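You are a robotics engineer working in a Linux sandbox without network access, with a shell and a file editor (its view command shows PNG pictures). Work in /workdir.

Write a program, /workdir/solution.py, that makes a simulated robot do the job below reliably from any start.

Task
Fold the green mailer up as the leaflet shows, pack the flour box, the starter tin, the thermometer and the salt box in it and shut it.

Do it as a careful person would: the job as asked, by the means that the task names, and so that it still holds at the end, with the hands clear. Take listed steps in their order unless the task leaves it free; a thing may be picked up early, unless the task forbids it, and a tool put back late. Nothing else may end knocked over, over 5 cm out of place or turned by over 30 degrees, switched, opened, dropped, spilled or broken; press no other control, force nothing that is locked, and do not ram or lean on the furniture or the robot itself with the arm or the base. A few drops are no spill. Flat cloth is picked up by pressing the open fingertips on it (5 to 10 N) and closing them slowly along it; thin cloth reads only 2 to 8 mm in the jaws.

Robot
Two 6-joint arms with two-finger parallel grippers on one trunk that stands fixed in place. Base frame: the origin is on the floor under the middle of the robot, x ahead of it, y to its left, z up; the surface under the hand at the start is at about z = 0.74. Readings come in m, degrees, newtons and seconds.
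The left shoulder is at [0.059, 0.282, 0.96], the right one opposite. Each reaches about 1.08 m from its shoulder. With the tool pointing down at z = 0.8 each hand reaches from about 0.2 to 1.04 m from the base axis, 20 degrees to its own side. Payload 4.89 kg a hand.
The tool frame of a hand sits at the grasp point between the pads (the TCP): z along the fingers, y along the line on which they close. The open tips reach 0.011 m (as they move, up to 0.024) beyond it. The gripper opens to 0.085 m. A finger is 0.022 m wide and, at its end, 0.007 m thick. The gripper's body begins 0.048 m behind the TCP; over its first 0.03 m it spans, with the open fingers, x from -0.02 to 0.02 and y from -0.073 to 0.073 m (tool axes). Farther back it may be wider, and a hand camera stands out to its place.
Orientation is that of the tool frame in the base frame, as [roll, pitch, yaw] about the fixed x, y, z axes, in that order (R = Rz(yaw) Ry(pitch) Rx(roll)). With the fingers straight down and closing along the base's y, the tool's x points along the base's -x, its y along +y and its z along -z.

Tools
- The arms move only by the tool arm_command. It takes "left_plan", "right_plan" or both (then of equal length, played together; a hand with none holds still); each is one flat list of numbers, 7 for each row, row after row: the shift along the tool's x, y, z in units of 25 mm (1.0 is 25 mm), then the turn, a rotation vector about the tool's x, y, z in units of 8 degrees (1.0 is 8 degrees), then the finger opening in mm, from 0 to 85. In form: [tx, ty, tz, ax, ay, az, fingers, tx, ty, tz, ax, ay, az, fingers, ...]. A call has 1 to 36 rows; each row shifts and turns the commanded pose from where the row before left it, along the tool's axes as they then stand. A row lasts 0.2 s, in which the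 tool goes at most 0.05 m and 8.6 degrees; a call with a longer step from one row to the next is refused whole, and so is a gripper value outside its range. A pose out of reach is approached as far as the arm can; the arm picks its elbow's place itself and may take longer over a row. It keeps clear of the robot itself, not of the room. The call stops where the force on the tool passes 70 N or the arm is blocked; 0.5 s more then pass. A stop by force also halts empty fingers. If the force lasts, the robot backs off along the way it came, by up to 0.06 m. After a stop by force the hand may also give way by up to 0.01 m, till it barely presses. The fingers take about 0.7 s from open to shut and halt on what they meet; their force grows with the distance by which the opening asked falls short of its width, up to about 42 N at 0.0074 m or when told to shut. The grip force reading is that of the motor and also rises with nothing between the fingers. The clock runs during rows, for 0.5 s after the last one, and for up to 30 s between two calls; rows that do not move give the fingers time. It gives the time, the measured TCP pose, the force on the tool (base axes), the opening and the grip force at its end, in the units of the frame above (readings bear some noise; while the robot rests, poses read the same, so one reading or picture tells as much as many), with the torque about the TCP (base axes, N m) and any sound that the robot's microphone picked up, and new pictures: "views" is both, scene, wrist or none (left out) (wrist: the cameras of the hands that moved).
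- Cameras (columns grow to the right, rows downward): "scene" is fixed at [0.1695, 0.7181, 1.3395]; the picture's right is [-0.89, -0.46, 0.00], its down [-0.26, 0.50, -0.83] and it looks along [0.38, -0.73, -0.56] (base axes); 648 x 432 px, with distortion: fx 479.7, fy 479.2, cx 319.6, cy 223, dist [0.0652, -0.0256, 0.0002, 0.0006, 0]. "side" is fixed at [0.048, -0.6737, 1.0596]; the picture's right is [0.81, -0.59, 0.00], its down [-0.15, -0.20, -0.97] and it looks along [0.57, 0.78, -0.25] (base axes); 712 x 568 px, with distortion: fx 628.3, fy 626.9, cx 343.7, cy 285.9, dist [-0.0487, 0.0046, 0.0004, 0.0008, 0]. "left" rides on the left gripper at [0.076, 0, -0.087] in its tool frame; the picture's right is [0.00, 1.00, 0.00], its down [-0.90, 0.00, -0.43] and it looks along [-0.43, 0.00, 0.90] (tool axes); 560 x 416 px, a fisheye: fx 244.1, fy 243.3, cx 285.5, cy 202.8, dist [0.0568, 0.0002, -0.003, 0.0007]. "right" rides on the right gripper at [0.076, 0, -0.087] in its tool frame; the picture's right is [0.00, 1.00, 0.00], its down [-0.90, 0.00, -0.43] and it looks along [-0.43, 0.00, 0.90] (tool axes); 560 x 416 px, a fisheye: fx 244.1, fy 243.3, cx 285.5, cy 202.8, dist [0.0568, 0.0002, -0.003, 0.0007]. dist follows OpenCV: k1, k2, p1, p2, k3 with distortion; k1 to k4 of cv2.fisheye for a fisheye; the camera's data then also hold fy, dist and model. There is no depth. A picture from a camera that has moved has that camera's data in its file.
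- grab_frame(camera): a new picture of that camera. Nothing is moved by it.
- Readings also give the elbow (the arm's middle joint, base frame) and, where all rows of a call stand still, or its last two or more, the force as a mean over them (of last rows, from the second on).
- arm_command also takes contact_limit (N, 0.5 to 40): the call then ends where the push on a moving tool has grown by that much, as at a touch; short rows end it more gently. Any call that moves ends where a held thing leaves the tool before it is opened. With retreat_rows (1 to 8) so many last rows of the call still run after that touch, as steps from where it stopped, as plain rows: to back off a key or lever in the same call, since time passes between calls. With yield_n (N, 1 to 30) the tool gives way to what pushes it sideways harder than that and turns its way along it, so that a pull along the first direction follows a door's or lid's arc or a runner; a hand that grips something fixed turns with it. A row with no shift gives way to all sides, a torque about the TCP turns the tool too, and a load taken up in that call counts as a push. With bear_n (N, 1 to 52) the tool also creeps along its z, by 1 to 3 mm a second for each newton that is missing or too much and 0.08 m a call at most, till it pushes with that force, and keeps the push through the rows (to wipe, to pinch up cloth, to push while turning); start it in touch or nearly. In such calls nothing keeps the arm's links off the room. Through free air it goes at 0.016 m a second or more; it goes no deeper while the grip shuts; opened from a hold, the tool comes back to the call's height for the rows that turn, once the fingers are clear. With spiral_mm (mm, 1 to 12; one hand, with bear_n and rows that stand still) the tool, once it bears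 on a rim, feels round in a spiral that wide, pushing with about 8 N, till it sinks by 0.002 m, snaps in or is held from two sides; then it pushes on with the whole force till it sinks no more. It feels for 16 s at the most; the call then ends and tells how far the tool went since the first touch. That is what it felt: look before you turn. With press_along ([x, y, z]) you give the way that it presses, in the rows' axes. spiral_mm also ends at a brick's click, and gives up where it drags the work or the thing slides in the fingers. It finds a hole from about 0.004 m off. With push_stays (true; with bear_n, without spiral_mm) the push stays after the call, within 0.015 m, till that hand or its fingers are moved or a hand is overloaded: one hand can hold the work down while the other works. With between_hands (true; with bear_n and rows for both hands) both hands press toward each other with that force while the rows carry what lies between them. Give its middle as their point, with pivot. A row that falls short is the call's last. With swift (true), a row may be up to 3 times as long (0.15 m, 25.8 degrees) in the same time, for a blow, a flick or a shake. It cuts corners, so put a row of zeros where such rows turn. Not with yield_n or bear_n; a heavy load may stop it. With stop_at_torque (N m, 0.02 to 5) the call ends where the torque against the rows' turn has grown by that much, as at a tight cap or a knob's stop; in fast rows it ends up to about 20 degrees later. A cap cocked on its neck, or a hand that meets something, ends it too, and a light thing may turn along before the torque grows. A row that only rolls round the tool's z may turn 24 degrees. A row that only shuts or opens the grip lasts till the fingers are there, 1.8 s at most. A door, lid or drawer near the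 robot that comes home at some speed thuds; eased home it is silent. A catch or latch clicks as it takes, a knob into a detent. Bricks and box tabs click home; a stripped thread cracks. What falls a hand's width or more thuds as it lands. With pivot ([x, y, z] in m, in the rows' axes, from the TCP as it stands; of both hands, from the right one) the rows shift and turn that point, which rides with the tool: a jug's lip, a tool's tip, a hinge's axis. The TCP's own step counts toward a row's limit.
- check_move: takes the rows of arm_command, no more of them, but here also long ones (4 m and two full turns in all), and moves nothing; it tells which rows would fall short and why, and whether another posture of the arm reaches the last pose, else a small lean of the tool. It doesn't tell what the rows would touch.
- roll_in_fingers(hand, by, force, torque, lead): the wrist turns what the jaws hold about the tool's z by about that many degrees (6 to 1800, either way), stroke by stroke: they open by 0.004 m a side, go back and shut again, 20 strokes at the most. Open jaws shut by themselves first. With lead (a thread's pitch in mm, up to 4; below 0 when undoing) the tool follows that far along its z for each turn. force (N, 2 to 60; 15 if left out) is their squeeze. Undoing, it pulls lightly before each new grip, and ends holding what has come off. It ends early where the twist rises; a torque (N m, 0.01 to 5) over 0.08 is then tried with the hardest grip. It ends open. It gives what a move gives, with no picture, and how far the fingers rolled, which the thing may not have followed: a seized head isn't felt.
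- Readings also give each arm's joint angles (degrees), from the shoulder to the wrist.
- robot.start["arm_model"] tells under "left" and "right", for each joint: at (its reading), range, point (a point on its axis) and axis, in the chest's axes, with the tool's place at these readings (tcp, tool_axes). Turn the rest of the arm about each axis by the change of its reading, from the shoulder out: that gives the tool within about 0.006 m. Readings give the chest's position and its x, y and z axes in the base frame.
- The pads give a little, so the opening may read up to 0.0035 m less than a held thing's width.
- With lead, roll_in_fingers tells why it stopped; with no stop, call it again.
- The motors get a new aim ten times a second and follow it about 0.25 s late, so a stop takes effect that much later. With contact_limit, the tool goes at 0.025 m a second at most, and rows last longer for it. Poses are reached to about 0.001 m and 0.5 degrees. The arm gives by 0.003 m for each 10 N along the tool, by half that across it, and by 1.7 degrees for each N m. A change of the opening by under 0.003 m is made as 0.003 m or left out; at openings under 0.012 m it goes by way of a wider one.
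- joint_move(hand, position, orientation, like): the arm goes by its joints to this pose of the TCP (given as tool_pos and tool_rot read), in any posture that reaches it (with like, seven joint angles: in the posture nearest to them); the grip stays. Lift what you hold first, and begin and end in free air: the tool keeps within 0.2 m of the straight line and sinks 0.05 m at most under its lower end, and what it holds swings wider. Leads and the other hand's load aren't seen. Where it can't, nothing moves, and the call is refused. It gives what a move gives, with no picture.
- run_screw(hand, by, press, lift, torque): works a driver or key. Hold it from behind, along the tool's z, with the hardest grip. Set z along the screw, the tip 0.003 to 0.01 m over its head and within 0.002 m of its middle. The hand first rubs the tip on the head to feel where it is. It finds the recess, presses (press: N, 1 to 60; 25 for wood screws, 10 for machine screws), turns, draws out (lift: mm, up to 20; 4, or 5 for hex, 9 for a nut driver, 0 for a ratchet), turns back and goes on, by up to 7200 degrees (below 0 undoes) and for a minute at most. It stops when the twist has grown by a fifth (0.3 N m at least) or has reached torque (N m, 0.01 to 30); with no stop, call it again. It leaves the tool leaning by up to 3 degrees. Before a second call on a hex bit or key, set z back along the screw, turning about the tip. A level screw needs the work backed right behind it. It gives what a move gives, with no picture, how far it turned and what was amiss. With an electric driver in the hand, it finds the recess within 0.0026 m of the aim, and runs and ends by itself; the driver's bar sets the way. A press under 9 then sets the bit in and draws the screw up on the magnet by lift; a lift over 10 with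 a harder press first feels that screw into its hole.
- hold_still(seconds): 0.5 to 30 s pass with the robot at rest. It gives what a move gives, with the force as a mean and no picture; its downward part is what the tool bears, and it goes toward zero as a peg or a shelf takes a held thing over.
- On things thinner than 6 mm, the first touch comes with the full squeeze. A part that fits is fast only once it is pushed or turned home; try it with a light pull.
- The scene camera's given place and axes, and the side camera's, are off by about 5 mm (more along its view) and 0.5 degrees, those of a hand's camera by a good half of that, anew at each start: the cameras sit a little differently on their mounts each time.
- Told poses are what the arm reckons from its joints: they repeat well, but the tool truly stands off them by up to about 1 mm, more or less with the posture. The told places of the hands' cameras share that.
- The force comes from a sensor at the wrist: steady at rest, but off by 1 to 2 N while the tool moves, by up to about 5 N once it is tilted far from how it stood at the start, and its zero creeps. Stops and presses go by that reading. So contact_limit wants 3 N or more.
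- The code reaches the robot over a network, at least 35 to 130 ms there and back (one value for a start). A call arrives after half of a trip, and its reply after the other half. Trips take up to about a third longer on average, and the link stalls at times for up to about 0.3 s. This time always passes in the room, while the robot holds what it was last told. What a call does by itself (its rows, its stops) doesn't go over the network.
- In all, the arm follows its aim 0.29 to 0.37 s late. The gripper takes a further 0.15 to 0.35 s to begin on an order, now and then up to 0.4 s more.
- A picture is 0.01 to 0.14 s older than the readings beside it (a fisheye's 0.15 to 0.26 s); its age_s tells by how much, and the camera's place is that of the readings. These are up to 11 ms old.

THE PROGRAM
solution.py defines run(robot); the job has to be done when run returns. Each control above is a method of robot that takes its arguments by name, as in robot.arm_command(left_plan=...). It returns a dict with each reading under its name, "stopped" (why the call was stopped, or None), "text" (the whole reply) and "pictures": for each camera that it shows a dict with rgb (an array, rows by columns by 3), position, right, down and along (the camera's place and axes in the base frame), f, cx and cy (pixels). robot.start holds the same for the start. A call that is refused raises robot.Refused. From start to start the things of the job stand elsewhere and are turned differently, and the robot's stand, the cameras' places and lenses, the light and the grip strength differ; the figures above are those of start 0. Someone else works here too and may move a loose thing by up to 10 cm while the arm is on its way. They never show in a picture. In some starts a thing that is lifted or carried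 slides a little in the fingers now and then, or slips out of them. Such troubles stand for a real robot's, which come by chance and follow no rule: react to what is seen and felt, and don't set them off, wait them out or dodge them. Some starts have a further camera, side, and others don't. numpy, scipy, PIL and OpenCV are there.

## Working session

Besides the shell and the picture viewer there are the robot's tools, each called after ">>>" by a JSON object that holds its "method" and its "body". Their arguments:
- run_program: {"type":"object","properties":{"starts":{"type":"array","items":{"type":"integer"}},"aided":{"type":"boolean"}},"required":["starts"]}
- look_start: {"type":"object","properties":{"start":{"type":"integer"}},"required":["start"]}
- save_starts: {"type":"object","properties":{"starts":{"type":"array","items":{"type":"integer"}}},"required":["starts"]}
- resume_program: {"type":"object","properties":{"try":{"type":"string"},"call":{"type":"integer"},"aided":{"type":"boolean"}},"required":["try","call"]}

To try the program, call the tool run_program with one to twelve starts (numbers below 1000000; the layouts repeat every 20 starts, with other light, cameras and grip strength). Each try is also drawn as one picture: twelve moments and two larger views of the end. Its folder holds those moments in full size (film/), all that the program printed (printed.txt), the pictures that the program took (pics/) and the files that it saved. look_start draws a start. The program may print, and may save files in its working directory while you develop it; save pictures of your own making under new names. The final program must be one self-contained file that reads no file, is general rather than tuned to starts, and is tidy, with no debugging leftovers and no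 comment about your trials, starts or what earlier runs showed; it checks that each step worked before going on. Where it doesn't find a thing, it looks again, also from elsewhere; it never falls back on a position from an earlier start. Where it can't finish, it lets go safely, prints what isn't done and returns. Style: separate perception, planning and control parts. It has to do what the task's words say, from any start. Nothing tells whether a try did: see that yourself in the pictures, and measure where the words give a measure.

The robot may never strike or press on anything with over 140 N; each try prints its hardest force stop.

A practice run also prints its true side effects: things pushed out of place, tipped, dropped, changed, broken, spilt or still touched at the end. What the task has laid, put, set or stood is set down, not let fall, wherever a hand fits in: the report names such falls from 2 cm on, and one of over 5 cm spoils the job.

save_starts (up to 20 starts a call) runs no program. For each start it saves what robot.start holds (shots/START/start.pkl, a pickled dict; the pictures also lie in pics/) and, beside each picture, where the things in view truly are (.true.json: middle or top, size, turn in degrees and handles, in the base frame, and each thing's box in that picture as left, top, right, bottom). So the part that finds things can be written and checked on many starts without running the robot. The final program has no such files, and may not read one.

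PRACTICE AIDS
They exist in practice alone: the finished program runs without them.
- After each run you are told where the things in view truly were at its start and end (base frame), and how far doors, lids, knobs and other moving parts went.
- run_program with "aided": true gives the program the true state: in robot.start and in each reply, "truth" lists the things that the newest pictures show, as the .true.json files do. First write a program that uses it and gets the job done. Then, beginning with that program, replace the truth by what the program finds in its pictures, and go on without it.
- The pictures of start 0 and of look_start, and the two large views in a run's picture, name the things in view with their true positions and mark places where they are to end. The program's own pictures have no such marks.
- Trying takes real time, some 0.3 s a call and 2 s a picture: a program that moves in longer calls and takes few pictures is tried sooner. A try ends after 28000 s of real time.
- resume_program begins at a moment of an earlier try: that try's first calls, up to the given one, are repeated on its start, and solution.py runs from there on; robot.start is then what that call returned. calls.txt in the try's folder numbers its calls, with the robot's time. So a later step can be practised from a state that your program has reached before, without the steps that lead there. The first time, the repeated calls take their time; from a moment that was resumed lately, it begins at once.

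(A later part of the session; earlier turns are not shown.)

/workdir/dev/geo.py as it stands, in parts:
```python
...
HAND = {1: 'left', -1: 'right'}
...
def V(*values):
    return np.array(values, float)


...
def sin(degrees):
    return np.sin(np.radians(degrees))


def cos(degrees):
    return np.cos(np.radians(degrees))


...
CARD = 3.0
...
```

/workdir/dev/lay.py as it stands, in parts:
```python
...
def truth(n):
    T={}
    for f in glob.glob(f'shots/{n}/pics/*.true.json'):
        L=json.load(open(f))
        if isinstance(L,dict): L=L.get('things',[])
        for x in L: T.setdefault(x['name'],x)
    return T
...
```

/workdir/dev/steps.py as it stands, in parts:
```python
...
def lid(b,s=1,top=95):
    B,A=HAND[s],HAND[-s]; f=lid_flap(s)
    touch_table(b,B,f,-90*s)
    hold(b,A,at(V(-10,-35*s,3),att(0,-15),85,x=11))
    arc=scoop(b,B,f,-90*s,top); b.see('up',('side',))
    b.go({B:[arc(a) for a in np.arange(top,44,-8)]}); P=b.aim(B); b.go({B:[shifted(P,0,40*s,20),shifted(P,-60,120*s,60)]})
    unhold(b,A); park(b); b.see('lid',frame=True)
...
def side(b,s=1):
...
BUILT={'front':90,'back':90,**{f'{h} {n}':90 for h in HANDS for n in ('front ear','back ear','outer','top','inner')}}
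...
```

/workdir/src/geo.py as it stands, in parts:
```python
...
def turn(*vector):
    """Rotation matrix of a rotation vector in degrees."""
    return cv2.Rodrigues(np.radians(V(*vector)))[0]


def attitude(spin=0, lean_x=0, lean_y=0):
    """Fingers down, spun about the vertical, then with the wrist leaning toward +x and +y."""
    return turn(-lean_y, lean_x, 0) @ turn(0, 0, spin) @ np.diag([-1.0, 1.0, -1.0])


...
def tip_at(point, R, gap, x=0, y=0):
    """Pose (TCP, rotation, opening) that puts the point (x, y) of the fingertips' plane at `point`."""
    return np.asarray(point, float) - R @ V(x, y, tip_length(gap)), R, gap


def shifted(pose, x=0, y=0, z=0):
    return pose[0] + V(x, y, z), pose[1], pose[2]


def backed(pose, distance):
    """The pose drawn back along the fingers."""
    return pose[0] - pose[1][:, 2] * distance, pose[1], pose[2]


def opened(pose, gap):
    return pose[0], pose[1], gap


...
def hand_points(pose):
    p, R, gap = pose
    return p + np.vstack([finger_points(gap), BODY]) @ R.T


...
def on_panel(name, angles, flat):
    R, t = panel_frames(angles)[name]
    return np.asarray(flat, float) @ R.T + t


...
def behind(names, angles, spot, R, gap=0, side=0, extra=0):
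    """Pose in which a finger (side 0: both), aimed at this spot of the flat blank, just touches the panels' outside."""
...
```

View /workdir/start0/pics/000_scene.png

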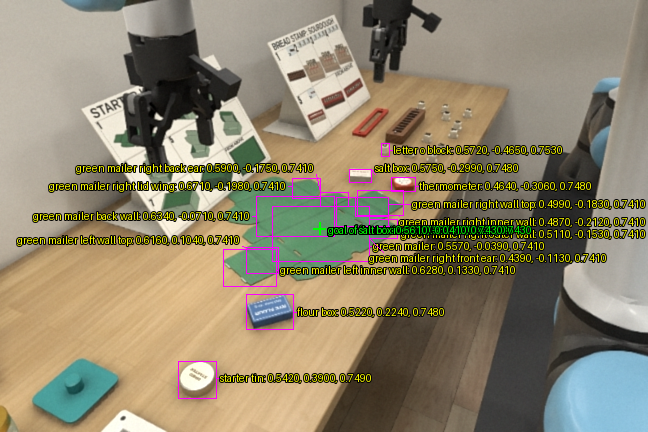

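```bash
cd /workdir && sed -n '/^class Flap/,/^def lid(/p' runs/022_start8/solution.py; python3 - <<'E'
import sys; sys.path.insert(0,'dev'); import lay, numpy as np
for n in range(20):
    T=lay.truth(n); m=T['green mailer']; print(n,m['centre'][:2],round((m['yaw']+180)%180-90),end=' | ')
    print(', '.join(f"{k}{[int(v*1000) for v in t['centre'][:2]]}h{int((t['foot_top_z'][1]-.74)*1000)}" for k,t in T.items() if 'mailer' not in k and 'foot_top_z' in t and k not in ('flour box','starter tin','thermometer','salt box') and np.hypot(*(np.array(t['centre'][:2])-m['centre'][:2]))<.5)[:420])
E
```

```text
class Flap:
    """edge: flat point on the free edge where the second finger bears; bends: share of elastic bend per crease"""
    def __init__(f,panel,crease,edge,out,spread,bends,push,lean):
        f.panel=panel; f.crease=crease; f.edge=V(*edge,0); f.out=V(*out,0); f.spread=V(*spread,0); f.bends=bends; f.push=push; f.lean=lean
    def angles(f,a): return {f.crease:a,**{k:v*min(a/14,1) for k,v in f.bends.items()}}
    def at(f,a):
        R,t=panel_frame(f.panel,f.angles(a)); d=R@f.out
        return R@f.edge+t,np.degrees(np.arctan2(d[2],d@f.out))
def front_flap(s): return Flap('front','front',(-112.5,28.5*s),(-1,0),(0,-57*s),{},11,30)
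def lid_flap(s): return Flap('tuck','back',(225,79.5*s),(0,s),(23,0),{'lid':9},3.5,40)
def side_flap(s): n=HAND[s]; return Flap(n+' inner',n+' outer',(-28,217.5*s),(0,s),(56,0),{n+' top':7,n+' inner':7},4,30)
def tips(f,spin,B,out,rise,th=0):
    """pose with finger B's face at B and finger A further out and higher"""
    D=np.linalg.norm(f.spread); u=f.spread/D; R0=att(spin)
    w=f.out*out+UP*rise; w=w+u*np.sqrt(D*D-w@w)
    R=Rot.align_vectors([w/D],[u])[0].as_matrix()@att(spin,*(f.out[:2]*th))
    return at(B+w/2,R,D-7,x=11*np.sign(R0[:,0]@-f.out))
def touch_table(b,h,f,spin):
    P=tips(f,spin,f.edge+f.out*8,0,0)
    b.go({h:[up(P,70),up(P,8)]}); b.go({h:up(P,-6)},contact_limit=4)
    b.dz[h]=b.pose(h)[0][2]-P[0][2]+.3*b.force(h)[2]; print('  dz',round(b.dz[h],2))
    b.go({h:up(P,8)})
def scoop(b,h,f,spin,top):
    dz=b.dz[h]; D=np.linalg.norm(f.spread); low=1.3+11*0
    def K(A,B,base=f.edge): return tips(f,spin,base+f.out*B[0]+UP*(B[1]+dz),A[0]-B[0],A[1]-B[1])
    P=K((7,0),(12,1.3))
    b.go({h:[up(P,70),up(P,8)]}); b.go({h:P},step=3); b.rest(); F0=b.force(h)
    e=-f.push/2.3
    for i in range(7):
        b.go({h:K((e,-.3),(e+5,1))},step=2)
        F=b.force(h)-F0; N=F@f.out
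        if N>f.push-.7: break
        e-=max((f.push+.3-N)/2.3,.7)
    b.brief(h,f'edge e={e:.1f} N={N:.1f}')
    cp=f.push/2.3; sh=e+cp
    A=np.arange(0,80,.25); Ez=[f.at(a)[0][2] for a in A]; ang=lambda z:np.interp(z,Ez,A)
    d=lambda z:e+(f.at(ang(z))[0]-f.edge)@f.out
    W=[K((d(9),9),(e+5,1.5)),K((d(9)+2.5,9),(d(8),1.5)),K((d(9)+5,9),(d(8),1.5))]
    if DEBUG:
        for w in W: b.go({h:w},step=1.2); b.rest(); print('   F',b.force(h)-F0); b.grab(h); b.see('ho',('scene',))
    else: b.go({h:W},step=1.5)
    b.brief(h,'handover')
    def arc(a):
        E,t=f.at(a); z=E[2] if a<60 else 200
        th=np.interp(z,[8,28],[0,f.lean]); m=np.interp(z,[25,60],[6.5,12]); n=max(t,90-th); k=np.interp(z,[18,32],[1,0])
        way=lambda t:f.out*cos(t)+UP*sin(t)
        return tips(f,spin,E+f.out*sh+UP*dz-m*way(n)-np.interp(t+th,[50,90],[cp,0])*way(t),5*k,7.5*k,th)
    b.go({h:[arc(ang(z)) for z in np.linspace(8,40,14)[1:]]}); b.brief(h,'40mm')
    b.go({h:[arc(a) for a in np.linspace(ang(40),top,int((top-ang(40))/4)+2)[1:]]}); b.brief(h,'top')
    return arc
def back_off(P,d): return (P[0]-P[1][:,2]*d,P[1],P[2])
def side_hold(b,s,x,y,gap,lean=25,lx=0): hold(b,HAND[s],at(V(x,y*s,3),att(-90*s,0,s*lean),gap,x=11))
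def front1(b,s=1,top=75):
    A,B=HAND[s],HAND[-s]; f=front_flap(s)
    touch_table(b,B,f,0)
    hold(b,A,at(V(12,0,3),att(0,22),85,x=-11))
    arc=scoop(b,B,f,0,top)
    b.go({B:[arc(a) for a in np.arange(top,39,-10)]}); P=b.aim(B); b.go({B:[shifted(P,-15,0,10),shifted(P,-30,-s*40,90),(V(-60,-s*250,200),att(),P[2])]})
    unhold(b,A); park(b); b.see('front1',frame=True)
def lid(b,s=1,top=95):
0 [0.557, -0.039] -22 | letter o block[572, -465]h27
1 [0.541, -0.031] 35 | letter o block[572, -415]h27, letter h block[502, -425]h27
2 [0.611, -0.046] 23 | letter s block[537, -470]h27
3 [0.565, 0.069] -14 | letter o block[672, -415]h27, letter h block[602, -425]h27, post cap[517, 504]h13, letter s block[537, -420]h27
4 [0.588, 0.01] 18 | 
5 [0.472, -0.103] -30 | letter o block[522, -565]h27
6 [0.443, 0.016] 4 | letter o block[572, -415]h27, letter h block[502, -425]h27, letter s block[437, -420]h27
7 [0.63, -0.059] 33 | letter s block[537, -470]h27, letter h block[602, -475]h27, letter o block[672, -465]h27, letter u block[532, -535]h27
8 [0.596, 0.07] -4 | post cap[517, 504]h13, warmer lid[787, 530]h30
9 [0.635, 0.044] -17 | 
10 [0.537, -0.067] -8 | letter s block[537, -470]h27, letter h block[602, -475]h27
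11 [0.54, 0.008] 19 | warmer lid[687, 430]h30, top frame[542, 485]h8
12 [0.458, 0.007] -4 | letter o block[572, -465]h27
13 [0.477, 0.023] -1 | letter o block[522, -465]h27, letter h block[452, -475]h27, warmer lid[637, 480]h30
14 [0.577, 0.071] -10 | post cap[517, 504]h13
15 [0.578, 0.039] -29 | 
16 [0.692, -0.007] -31 | 
17 [0.584, -0.083] 34 | letter o block[622, -465]h27, letter h block[552, -475]h27
18 [0.577, -0.027] 42 | post cap[517, 454]h13
19 [0.503, 0.104] -12 | warmer lid[687, 530]h30, post cap[417, 504]h13, top frame[542, 585]h8
```

```bash
cd /workdir && cat > src/plan.py <<'E'


# ---------------------------------------------------------------- planning (all poses in the mailer's frame)

# A fold: the poses that bend the crease, the seconds for which it is held so that it sets, and the way out.
Stroke = namedtuple('Stroke', 'push dwell leave')
WALLS_UP = {'front': 90, 'back': 90}
EDGE_PUSH = 11
EDGE_GIVE = EDGE_PUSH / 2.3


def pause(pose):
    return [pose] * 3


def look_pose(side, lead):
    return V(30 if side == lead else -60, side * 215, 250), attitude(0, 15), 20


def overhead_pose(side):
    """The camera turned inward and looking straight down."""
    return V(20, side * 130, 200), attitude(90 * side, 0, 25 * side), 85


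def beside(side, pose):
    """A place on the hand's own side, clear of the mailer however it is folded, turned as for this pose."""
    return V(min(pose[0][0], 60), side * max(side * pose[0][1], 235), max(pose[0][2], 170)), pose[1], pose[2]


def base_hold():
    return tip_at(V(12, 0, CARD), attitude(0, 22), 85, x=-11)


def flap_hold(side):
    return tip_at(V(0, side * 185, CARD), attitude(-90 * side, 0, 30 * side), 76, x=11)


def rim_hold(side):
    return tip_at(V(-17, side * 95.5, 60.2), attitude(-90 * side, 0, 20 * side), 43, x=-3.5)


def wall_grip(side, gap, roll=0):
    """The jaws round the front wall, with the mailer rolled about its bottom edge on that hand's side."""
    p, R, _ = tip_at(V(-54.3, 35 * side, 34), attitude(-90 * side, 0, 32 * side), 0)
    rolled, edge = turn(-side * roll, 0, 0), V(0, 94 * side, 0)
    return edge + rolled @ (p - edge), rolled @ R, gap


def at_front_edge(side, table, near, far, lean=0):
    """Both fingertips facing the front wall's free edge, each at (distance inside that edge, height over the table)."""
    dx, dz = np.subtract(near, far)
    spread = V(dx, side * np.sqrt(57 ** 2 - dx ** 2 - dz ** 2), dz)
    R = turn(*np.degrees(np.cross((0, side, 0), spread / 57))) @ attitude(0, -lean)
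    return tip_at(V(far[0] - 112.5, -side * 28.5, far[1] + table) + spread / 2, R, 50, x=-11)


def edge_push(side, table, depth):
    return at_front_edge(side, table, (depth, -0.3), (depth - 5, 1))


def scoop_path(side, table, depth):
    """One finger drags the flat front wall's edge up, the other gets in lower and lifts the wall to 75 degrees."""
    def under(angle):
        x, _, z = on_panel('front', {'front': angle}, (-112.5, 0, 0))
        lean, trailing = np.interp(z, [8, 28], [0, 30]), np.interp(z, [18, 32], [1, 0])
        slope = max(angle, 90 - lean)
        tip = (V(x + 112.5 + depth - EDGE_GIVE, z) + np.interp(z, [25, 60], [6.5, 12]) * V(cos(slope), -sin(slope))
               + np.interp(angle + lean, [50, 90], [EDGE_GIVE, 0]) * V(cos(angle), -sin(angle)))
        return at_front_edge(side, table, tip + trailing * V(-5, 7.5), tip, lean)

    handover = [at_front_edge(side, table, (depth + near, 9), (depth + far, 1.5))
                for near, far in ((0.5, -5), (-2, 0.35), (-4.5, 0.35))]
    lift = [under(angle) for angle in (*np.linspace(8, 43, 14)[1:], *range(47, 76, 4))]
    back = under(45)
    return handover, lift, [under(65), under(55), back, shifted(back, -15, 0, 10), shifted(back, -25, 40 * side, 90)]


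def seesaw_press(side, angle):
    """One finger presses the creased front wall flat, which tips the rest of the blank up against the other."""
    R = attitude(-90 * side, -13)
    path = [tip_at(on_panel('front', {'front': a}, (-94.3, 30 * side, CARD)), R, 85, y=-49.5 * np.sign(R[0, 1]))
            for a in np.linspace(angle + 14, 0, 7)]
    return [shifted(path[0], z=5), *path, shifted(path[-1], z=-3), shifted(path[-1], z=-6)]


def lid_lift(side):
    """Gets a finger under the tuck flap of the tipped blank and creases the back wall."""
    R = attitude(-90 * side, 0, 50 * side)
    start = tip_at(V(232, 60 * side, 42), R, 0)
    arc = [behind(['tuck', 'lid', f'{HAND[side]} wing'], {'base': 22, 'back': a, 'lid': min(a / 1.5, 9)}, (252, 56 * side), R)
           for a in range(0, 81, 5)]
    way_in = [shifted(start, -60, 130 * side, 120), *pause(shifted(start, 0, 90 * side)), shifted(start, 0, 45 * side, -6)]
    return Stroke([*way_in, *pause(start), *arc], 1,
                  [*arc[-3:-10:-2], shifted(arc[-9], 10, 30 * side), shifted(arc[-9], 0, 120 * side, 20)])


def back_stroke(side, angle):
    """Pushes the lid up and over from behind, slides down it to the back wall and folds that far over."""
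    def push(a, distance):
        R = attitude(-90 * side, np.interp(a, [70, 110, 125, 150], [0, 20, 15, 5]), side * np.interp(a, [70, 115], [50, 12]))
        bend = np.interp(distance, [58, 200], [0, 9]) * np.clip((a - angle) / 40, 0, 1)
        panels = 'back' if distance < 58 else ['lid', 'tuck', f'{HAND[side]} wing']
        spot = 54.3 + distance, side * np.interp(a, [80, 115], [56, 0])
        return behind(panels, {'back': a, 'lid': bend}, spot, R, extra=1.5 * (distance < 100))

    start, end = push(angle - 12, 198), push(124, 48)[0]
    way_in = [shifted(start, -60, 130 * side, 100), *pause(shifted(start, 0, 80 * side))]
    over = [push(a, 198) for a in np.arange(angle - 12, 116, 6)]
    slide = [push(np.interp(distance, [48, 198], [128, 116]), distance) for distance in range(183, 47, -15)]
    way_out = [(end + V(x, y * side, z), attitude(-90 * side, lean_x, lean_y * side), 0)
               for x, y, z, lean_x, lean_y in ((45, 0, 15, 25, 40), (75, 70, 30, 25, 45), (75, 160, 60, 0, 30))]
    return Stroke([*way_in, *over, *slide, *(push(a, 48) for a in range(132, 169, 3))], 12,
                  [*(push(a, 48) for a in range(164, 123, -8)), *way_out])


def front_stroke(side, angle):
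    def push(a):
        R = attitude(0, np.interp(a, [20, 90, 150], [-35, -25, -15]), 10 * side)
        pose = behind('front', {'front': a}, (-100.3, -20 * side), R, extra=1.5 * (a > 100))
        return backed(pose, max(0, 3 - hand_points(pose)[:, 2].min()) / -R[2, 2])

    start = shifted(push(angle - 8), -10)
    over = [push(a) for a in (*np.arange(angle - 8, 130, 6), *range(132, 169, 3))]
    return Stroke([shifted(start, z=100), *pause(shifted(start, z=20)), *pause(start), *over], 14,
                  [*(push(a) for a in range(162, 69, -10)), shifted(push(72), -20, 20 * side, 90)])


def ear_stroke(side, wall):
    """Sweeps the ear of the front or back wall from its outside round to the inside of the mailer."""
    name, way = f'{HAND[side]} {wall} ear', 1 if wall == 'back' else -1

    def push(a):
        angles = {'front': 90, 'back': np.interp(a, [30, 130], [92, 80]), name: a}
        lean_x = np.interp(a, [-40, 0, 100], [10, 0, -12] if wall == 'back' else [-20, -10, 0])
        R = attitude(0, lean_x, side * (48 if wall == 'back' else 25))
        return behind(name, angles, (way * 80, side * np.interp(a, [30, 100], [128, 124])), R)

    start = push(-65)
    way_in = [shifted(start, 15 * way, 90 * side, 110), shifted(start, 15 * way, 70 * side, 15), shifted(start, 15 * way)]
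    return Stroke([*way_in, *(push(a) for a in range(-65, 156, 10))], 2,
                  [*(push(a) for a in range(143, 70, -12)), backed(shifted(push(71), 0, 5 * side), 100)])


def upright_stroke(side, angle):
    """Nudges a back wall that leans outward upright again, by way of the lid."""
    def push(a):
        return behind(['lid', f'{HAND[side]} wing'], {'back': a}, (150, 95 * side), attitude(0, 10, 45 * side))

    start = push(angle - 12)
    return Stroke([shifted(start, 0, 120 * side, 40), shifted(start, 0, 80 * side), start,
                   *(push(a) for a in np.linspace(angle - 6, 98, 9))], 1, [*pause(start), shifted(start, 0, 110 * side, 10)])


def under_side_flap(side):
    pose = tip_at(V(-8, 192 * side, 31), attitude(0, -8, 60 * side), 0)
    return [shifted(pose, 0, 40 * side, 100), shifted(pose, 0, 60 * side), pose]


def side_wall_path(side, outer, top, inner):
    """Raises the side wall from these angles and rolls its inner panel over the ears, down to the base."""
    tag = HAND[side]

    def push(a, b, c, distance, lean, gap):
        angles = {**WALLS_UP, f'{tag} outer': a, f'{tag} top': b, f'{tag} inner': c}
        return behind(f'{tag} inner', angles, (-8, side * (158.7 + distance)), attitude(0, -8, side * lean), gap, -side)

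    rise = [push(a, max(top, 7), max(inner, 7), 40, np.interp(a, [35, 85], [60, 0]), np.interp(a, [60, 85], [0, 42]))
            for a in np.arange(90, max(outer - 15, 19), -5)[::-1]]
    roll = [push(91, b, max(inner, 12), np.interp(b, [20, 78], [42, 36]), 0, 42) for b in np.arange(78, max(top, 13), -8)[::-1]]
    return rise + pause(rise[-1]) + roll


def astride_side_wall(side, gap, height, grip=None):
    """One finger just outside the side wall and the other inside it, with their tips at this height."""
    pose = tip_at(V(-8, side * (95.5 + (gap > 12) - gap / 2), height), attitude(0, -8), gap)
    return opened(pose, gap if grip is None else grip)


def on_side_wall(side):
    return tip_at(V(0, 90 * side, 60), attitude(0, -8), 0, x=11)


def wing_stroke(side):
    name = f'{HAND[side]} wing'

    def push(a):
        angles = {**BUILT, 'lid': 9 * cos(a) * np.clip(a / 15, 0, 1), name: a}
        return behind(name, angles, (164.5, side * 121.5), attitude(0, np.interp(a, [0, 100], [0, -12]), 48 * side))

    start = push(-15)
    way_in = [shifted(start, 10, 90 * side, 70), shifted(start, 10, 50 * side), start]
    return Stroke([*way_in, *(push(a) for a in range(-10, 171, 10))], 18,
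                  [*(push(a) for a in range(163, 66, -12)), backed(shifted(push(67), 0, 5 * side), 80)])


def pick_pose(item, centre, yaw):
    """The open jaws across the item, their tips a little above the table."""
    return opened(tip_at(V(*centre[:2], 6), turn(0, 0, yaw) @ attitude(0, -14), item.width), item.width + 22)


def finger_room(item, centre, yaw):
    """The places, level with the item's top, through which the open fingers come down."""
    grid = [(x, side * (item.width / 2 + y), 0) for side in HAND for x in range(-15, 16, 5) for y in range(12, 33, 4)]
    return V(*centre[:2], item.height) + np.array(grid) @ turn(0, 0, yaw).T


def place_pose(item):
    y, height = item.place
    R = turn(np.sign(y) * item.tilt, 0, 0) @ attitude(0, -14)
    return opened(tip_at(V(0, y, CARD + height + 6 + item.width / 2 * sin(item.tilt)), R, item.width), item.width - 5)


def carry_path(side, pick, place):
    """From the table round the standing lid to over the place in the mailer; low, for as long as it can be."""
    y = side * max(side * pick[0][1], 260)
    over = shifted(place, z=105 - place[0][2])
    return [shifted(opened(pick, place[2]), z=38), (V(pick[0][0], y, 66), pick[1], place[2]),
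            (V(-10, y, 66), place[1], place[2]), (V(-10, side * 200, 66), place[1], place[2]),
            *pause((V(-10, side * 165, 105), place[1], place[2])), over]


def lid_down(side, lid, tuck):
    """Brings the lid down by its tuck flap, goes over the flap's edge and draws that up and in, which creases the flap."""
    def on_flap(a):
        angles = {**BUILT, 'lid': a, 'tuck': max(tuck, np.clip(a / 5, 0, 3))}
        spot = 217.5 + np.interp(a, [64, 86], [30, 46]), 8 * side
        return behind('tuck', angles, spot, attitude(0, np.interp(a, [10, 50], [15, 0])), 30)

    def at_edge(x, z, lean):
        return backed(tip_at(V(x, 8 * side, z), attitude(0, lean), 30, x=-11), -14)

    down = [on_flap(a) for a in np.arange(86, lid - 16, -6)[::-1]]
    draw = [at_edge(*spot) for spot in ((-88, 32, 0), (-84, 44, 0), (-77, 57, 0), (-67, 70, -3), (-56, 80, -6), (-40, 84, -14))]
    way_in = [shifted(down[0], 0, 60 * side, 60), *pause(shifted(down[0], z=45))]
    way_out = [shifted(draw[-1], x, 0, z) for x, z in ((-25, 5), (-50, 30), (-50, 75))]
    return way_in + down, pause(draw[0]) + draw[1:] + pause(draw[-1]) + way_out


def tuck_in(side):
    """Curls the creased tuck flap under with a fingertip and drags it down inside the front wall."""
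    spots = ((-60, 158, -35), (-60, 143, -35), (-65, 120, -35), (-62, 103, -33), (-55, 97, -30), (-47, 96, -27),
             (-39.5, 95, -25), *[(-33.5, 92, -25)] * 3, (-36.5, 83, -22), (-38.5, 74, -20), *[(-40.5, 66.5, -18)] * 3)
    path = [tip_at(V(x, 8 * side, z), attitude(0, lean), 30, x=-11) for x, z, lean in spots]
    return path + [shifted(path[-1], -12, 0, 3), shifted(path[-1], -12, 0, 55)]


def on_lid(side):
    return tip_at(V(-36, 8 * side, 61.2), attitude(0, -10), 30, x=11)
E
grep -n "heard\|out of reach\|falls short\|fell short" -r runs/*/printed.txt | cut -c1-260 | head -20; cat runs/036_start8/calls.txt | tail -12 | cut -c1-200
```

```text
runs/014_start8/printed.txt:10:NOTE ['right hand out of reach, approached as far as the arm can: row 11 (row 11: joint 3 at its end (1 is at the shoulder); short by 0.022 m and 0.0 degrees)']
runs/014_start8/printed.txt:16:NOTE ['right hand out of reach, approached as far as the arm can: row 1 (row 1: joint 3 at its end (1 is at the shoulder); short by 0.021 m and 5.0 degrees)']
runs/014_start8/printed.txt:18:NOTE ['right hand out of reach, approached as far as the arm can: row 9 (row 9: joint 3 at its end (1 is at the shoulder); short by 0.004 m and 0.0 degrees)']
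runs/014_start8/printed.txt:32:NOTE ['right hand out of reach, approached as far as the arm can: row 1 (row 1: joint 3 at its end (1 is at the shoulder); short by 0.008 m and 4.0 degrees)']
runs/017_start8/printed.txt:11:[21] NOTE ['right hand out of reach, approached as far as the arm can: row 2 (row 2: the arm would meet the other arm; short by 0.01 m and 0.0 degrees)']
runs/019_start13/printed.txt:4:[6] NOTE ['right hand out of reach, approached as far as the arm can: row 11 (row 11: the arm would meet the other arm; short by 0.008 m and 0.0 degrees)']
runs/030_start8/printed.txt:8:[8] NOTE ['heard: click, click']
runs/031_start8/printed.txt:27:[50] NOTE ['heard: click, click']
371 521.5 s arm_command
372 521.6 s grab_frame
373 521.7 s grab_frame
374 523.8 s arm_command
375 526.0 s arm_command
376 527.1 s arm_command
377 530.3 s arm_command
378 530.4 s grab_frame
379 530.5 s grab_frame
380 551.0 s hold_still
381 551.1 s grab_frame
382 551.2 s grab_frame
```

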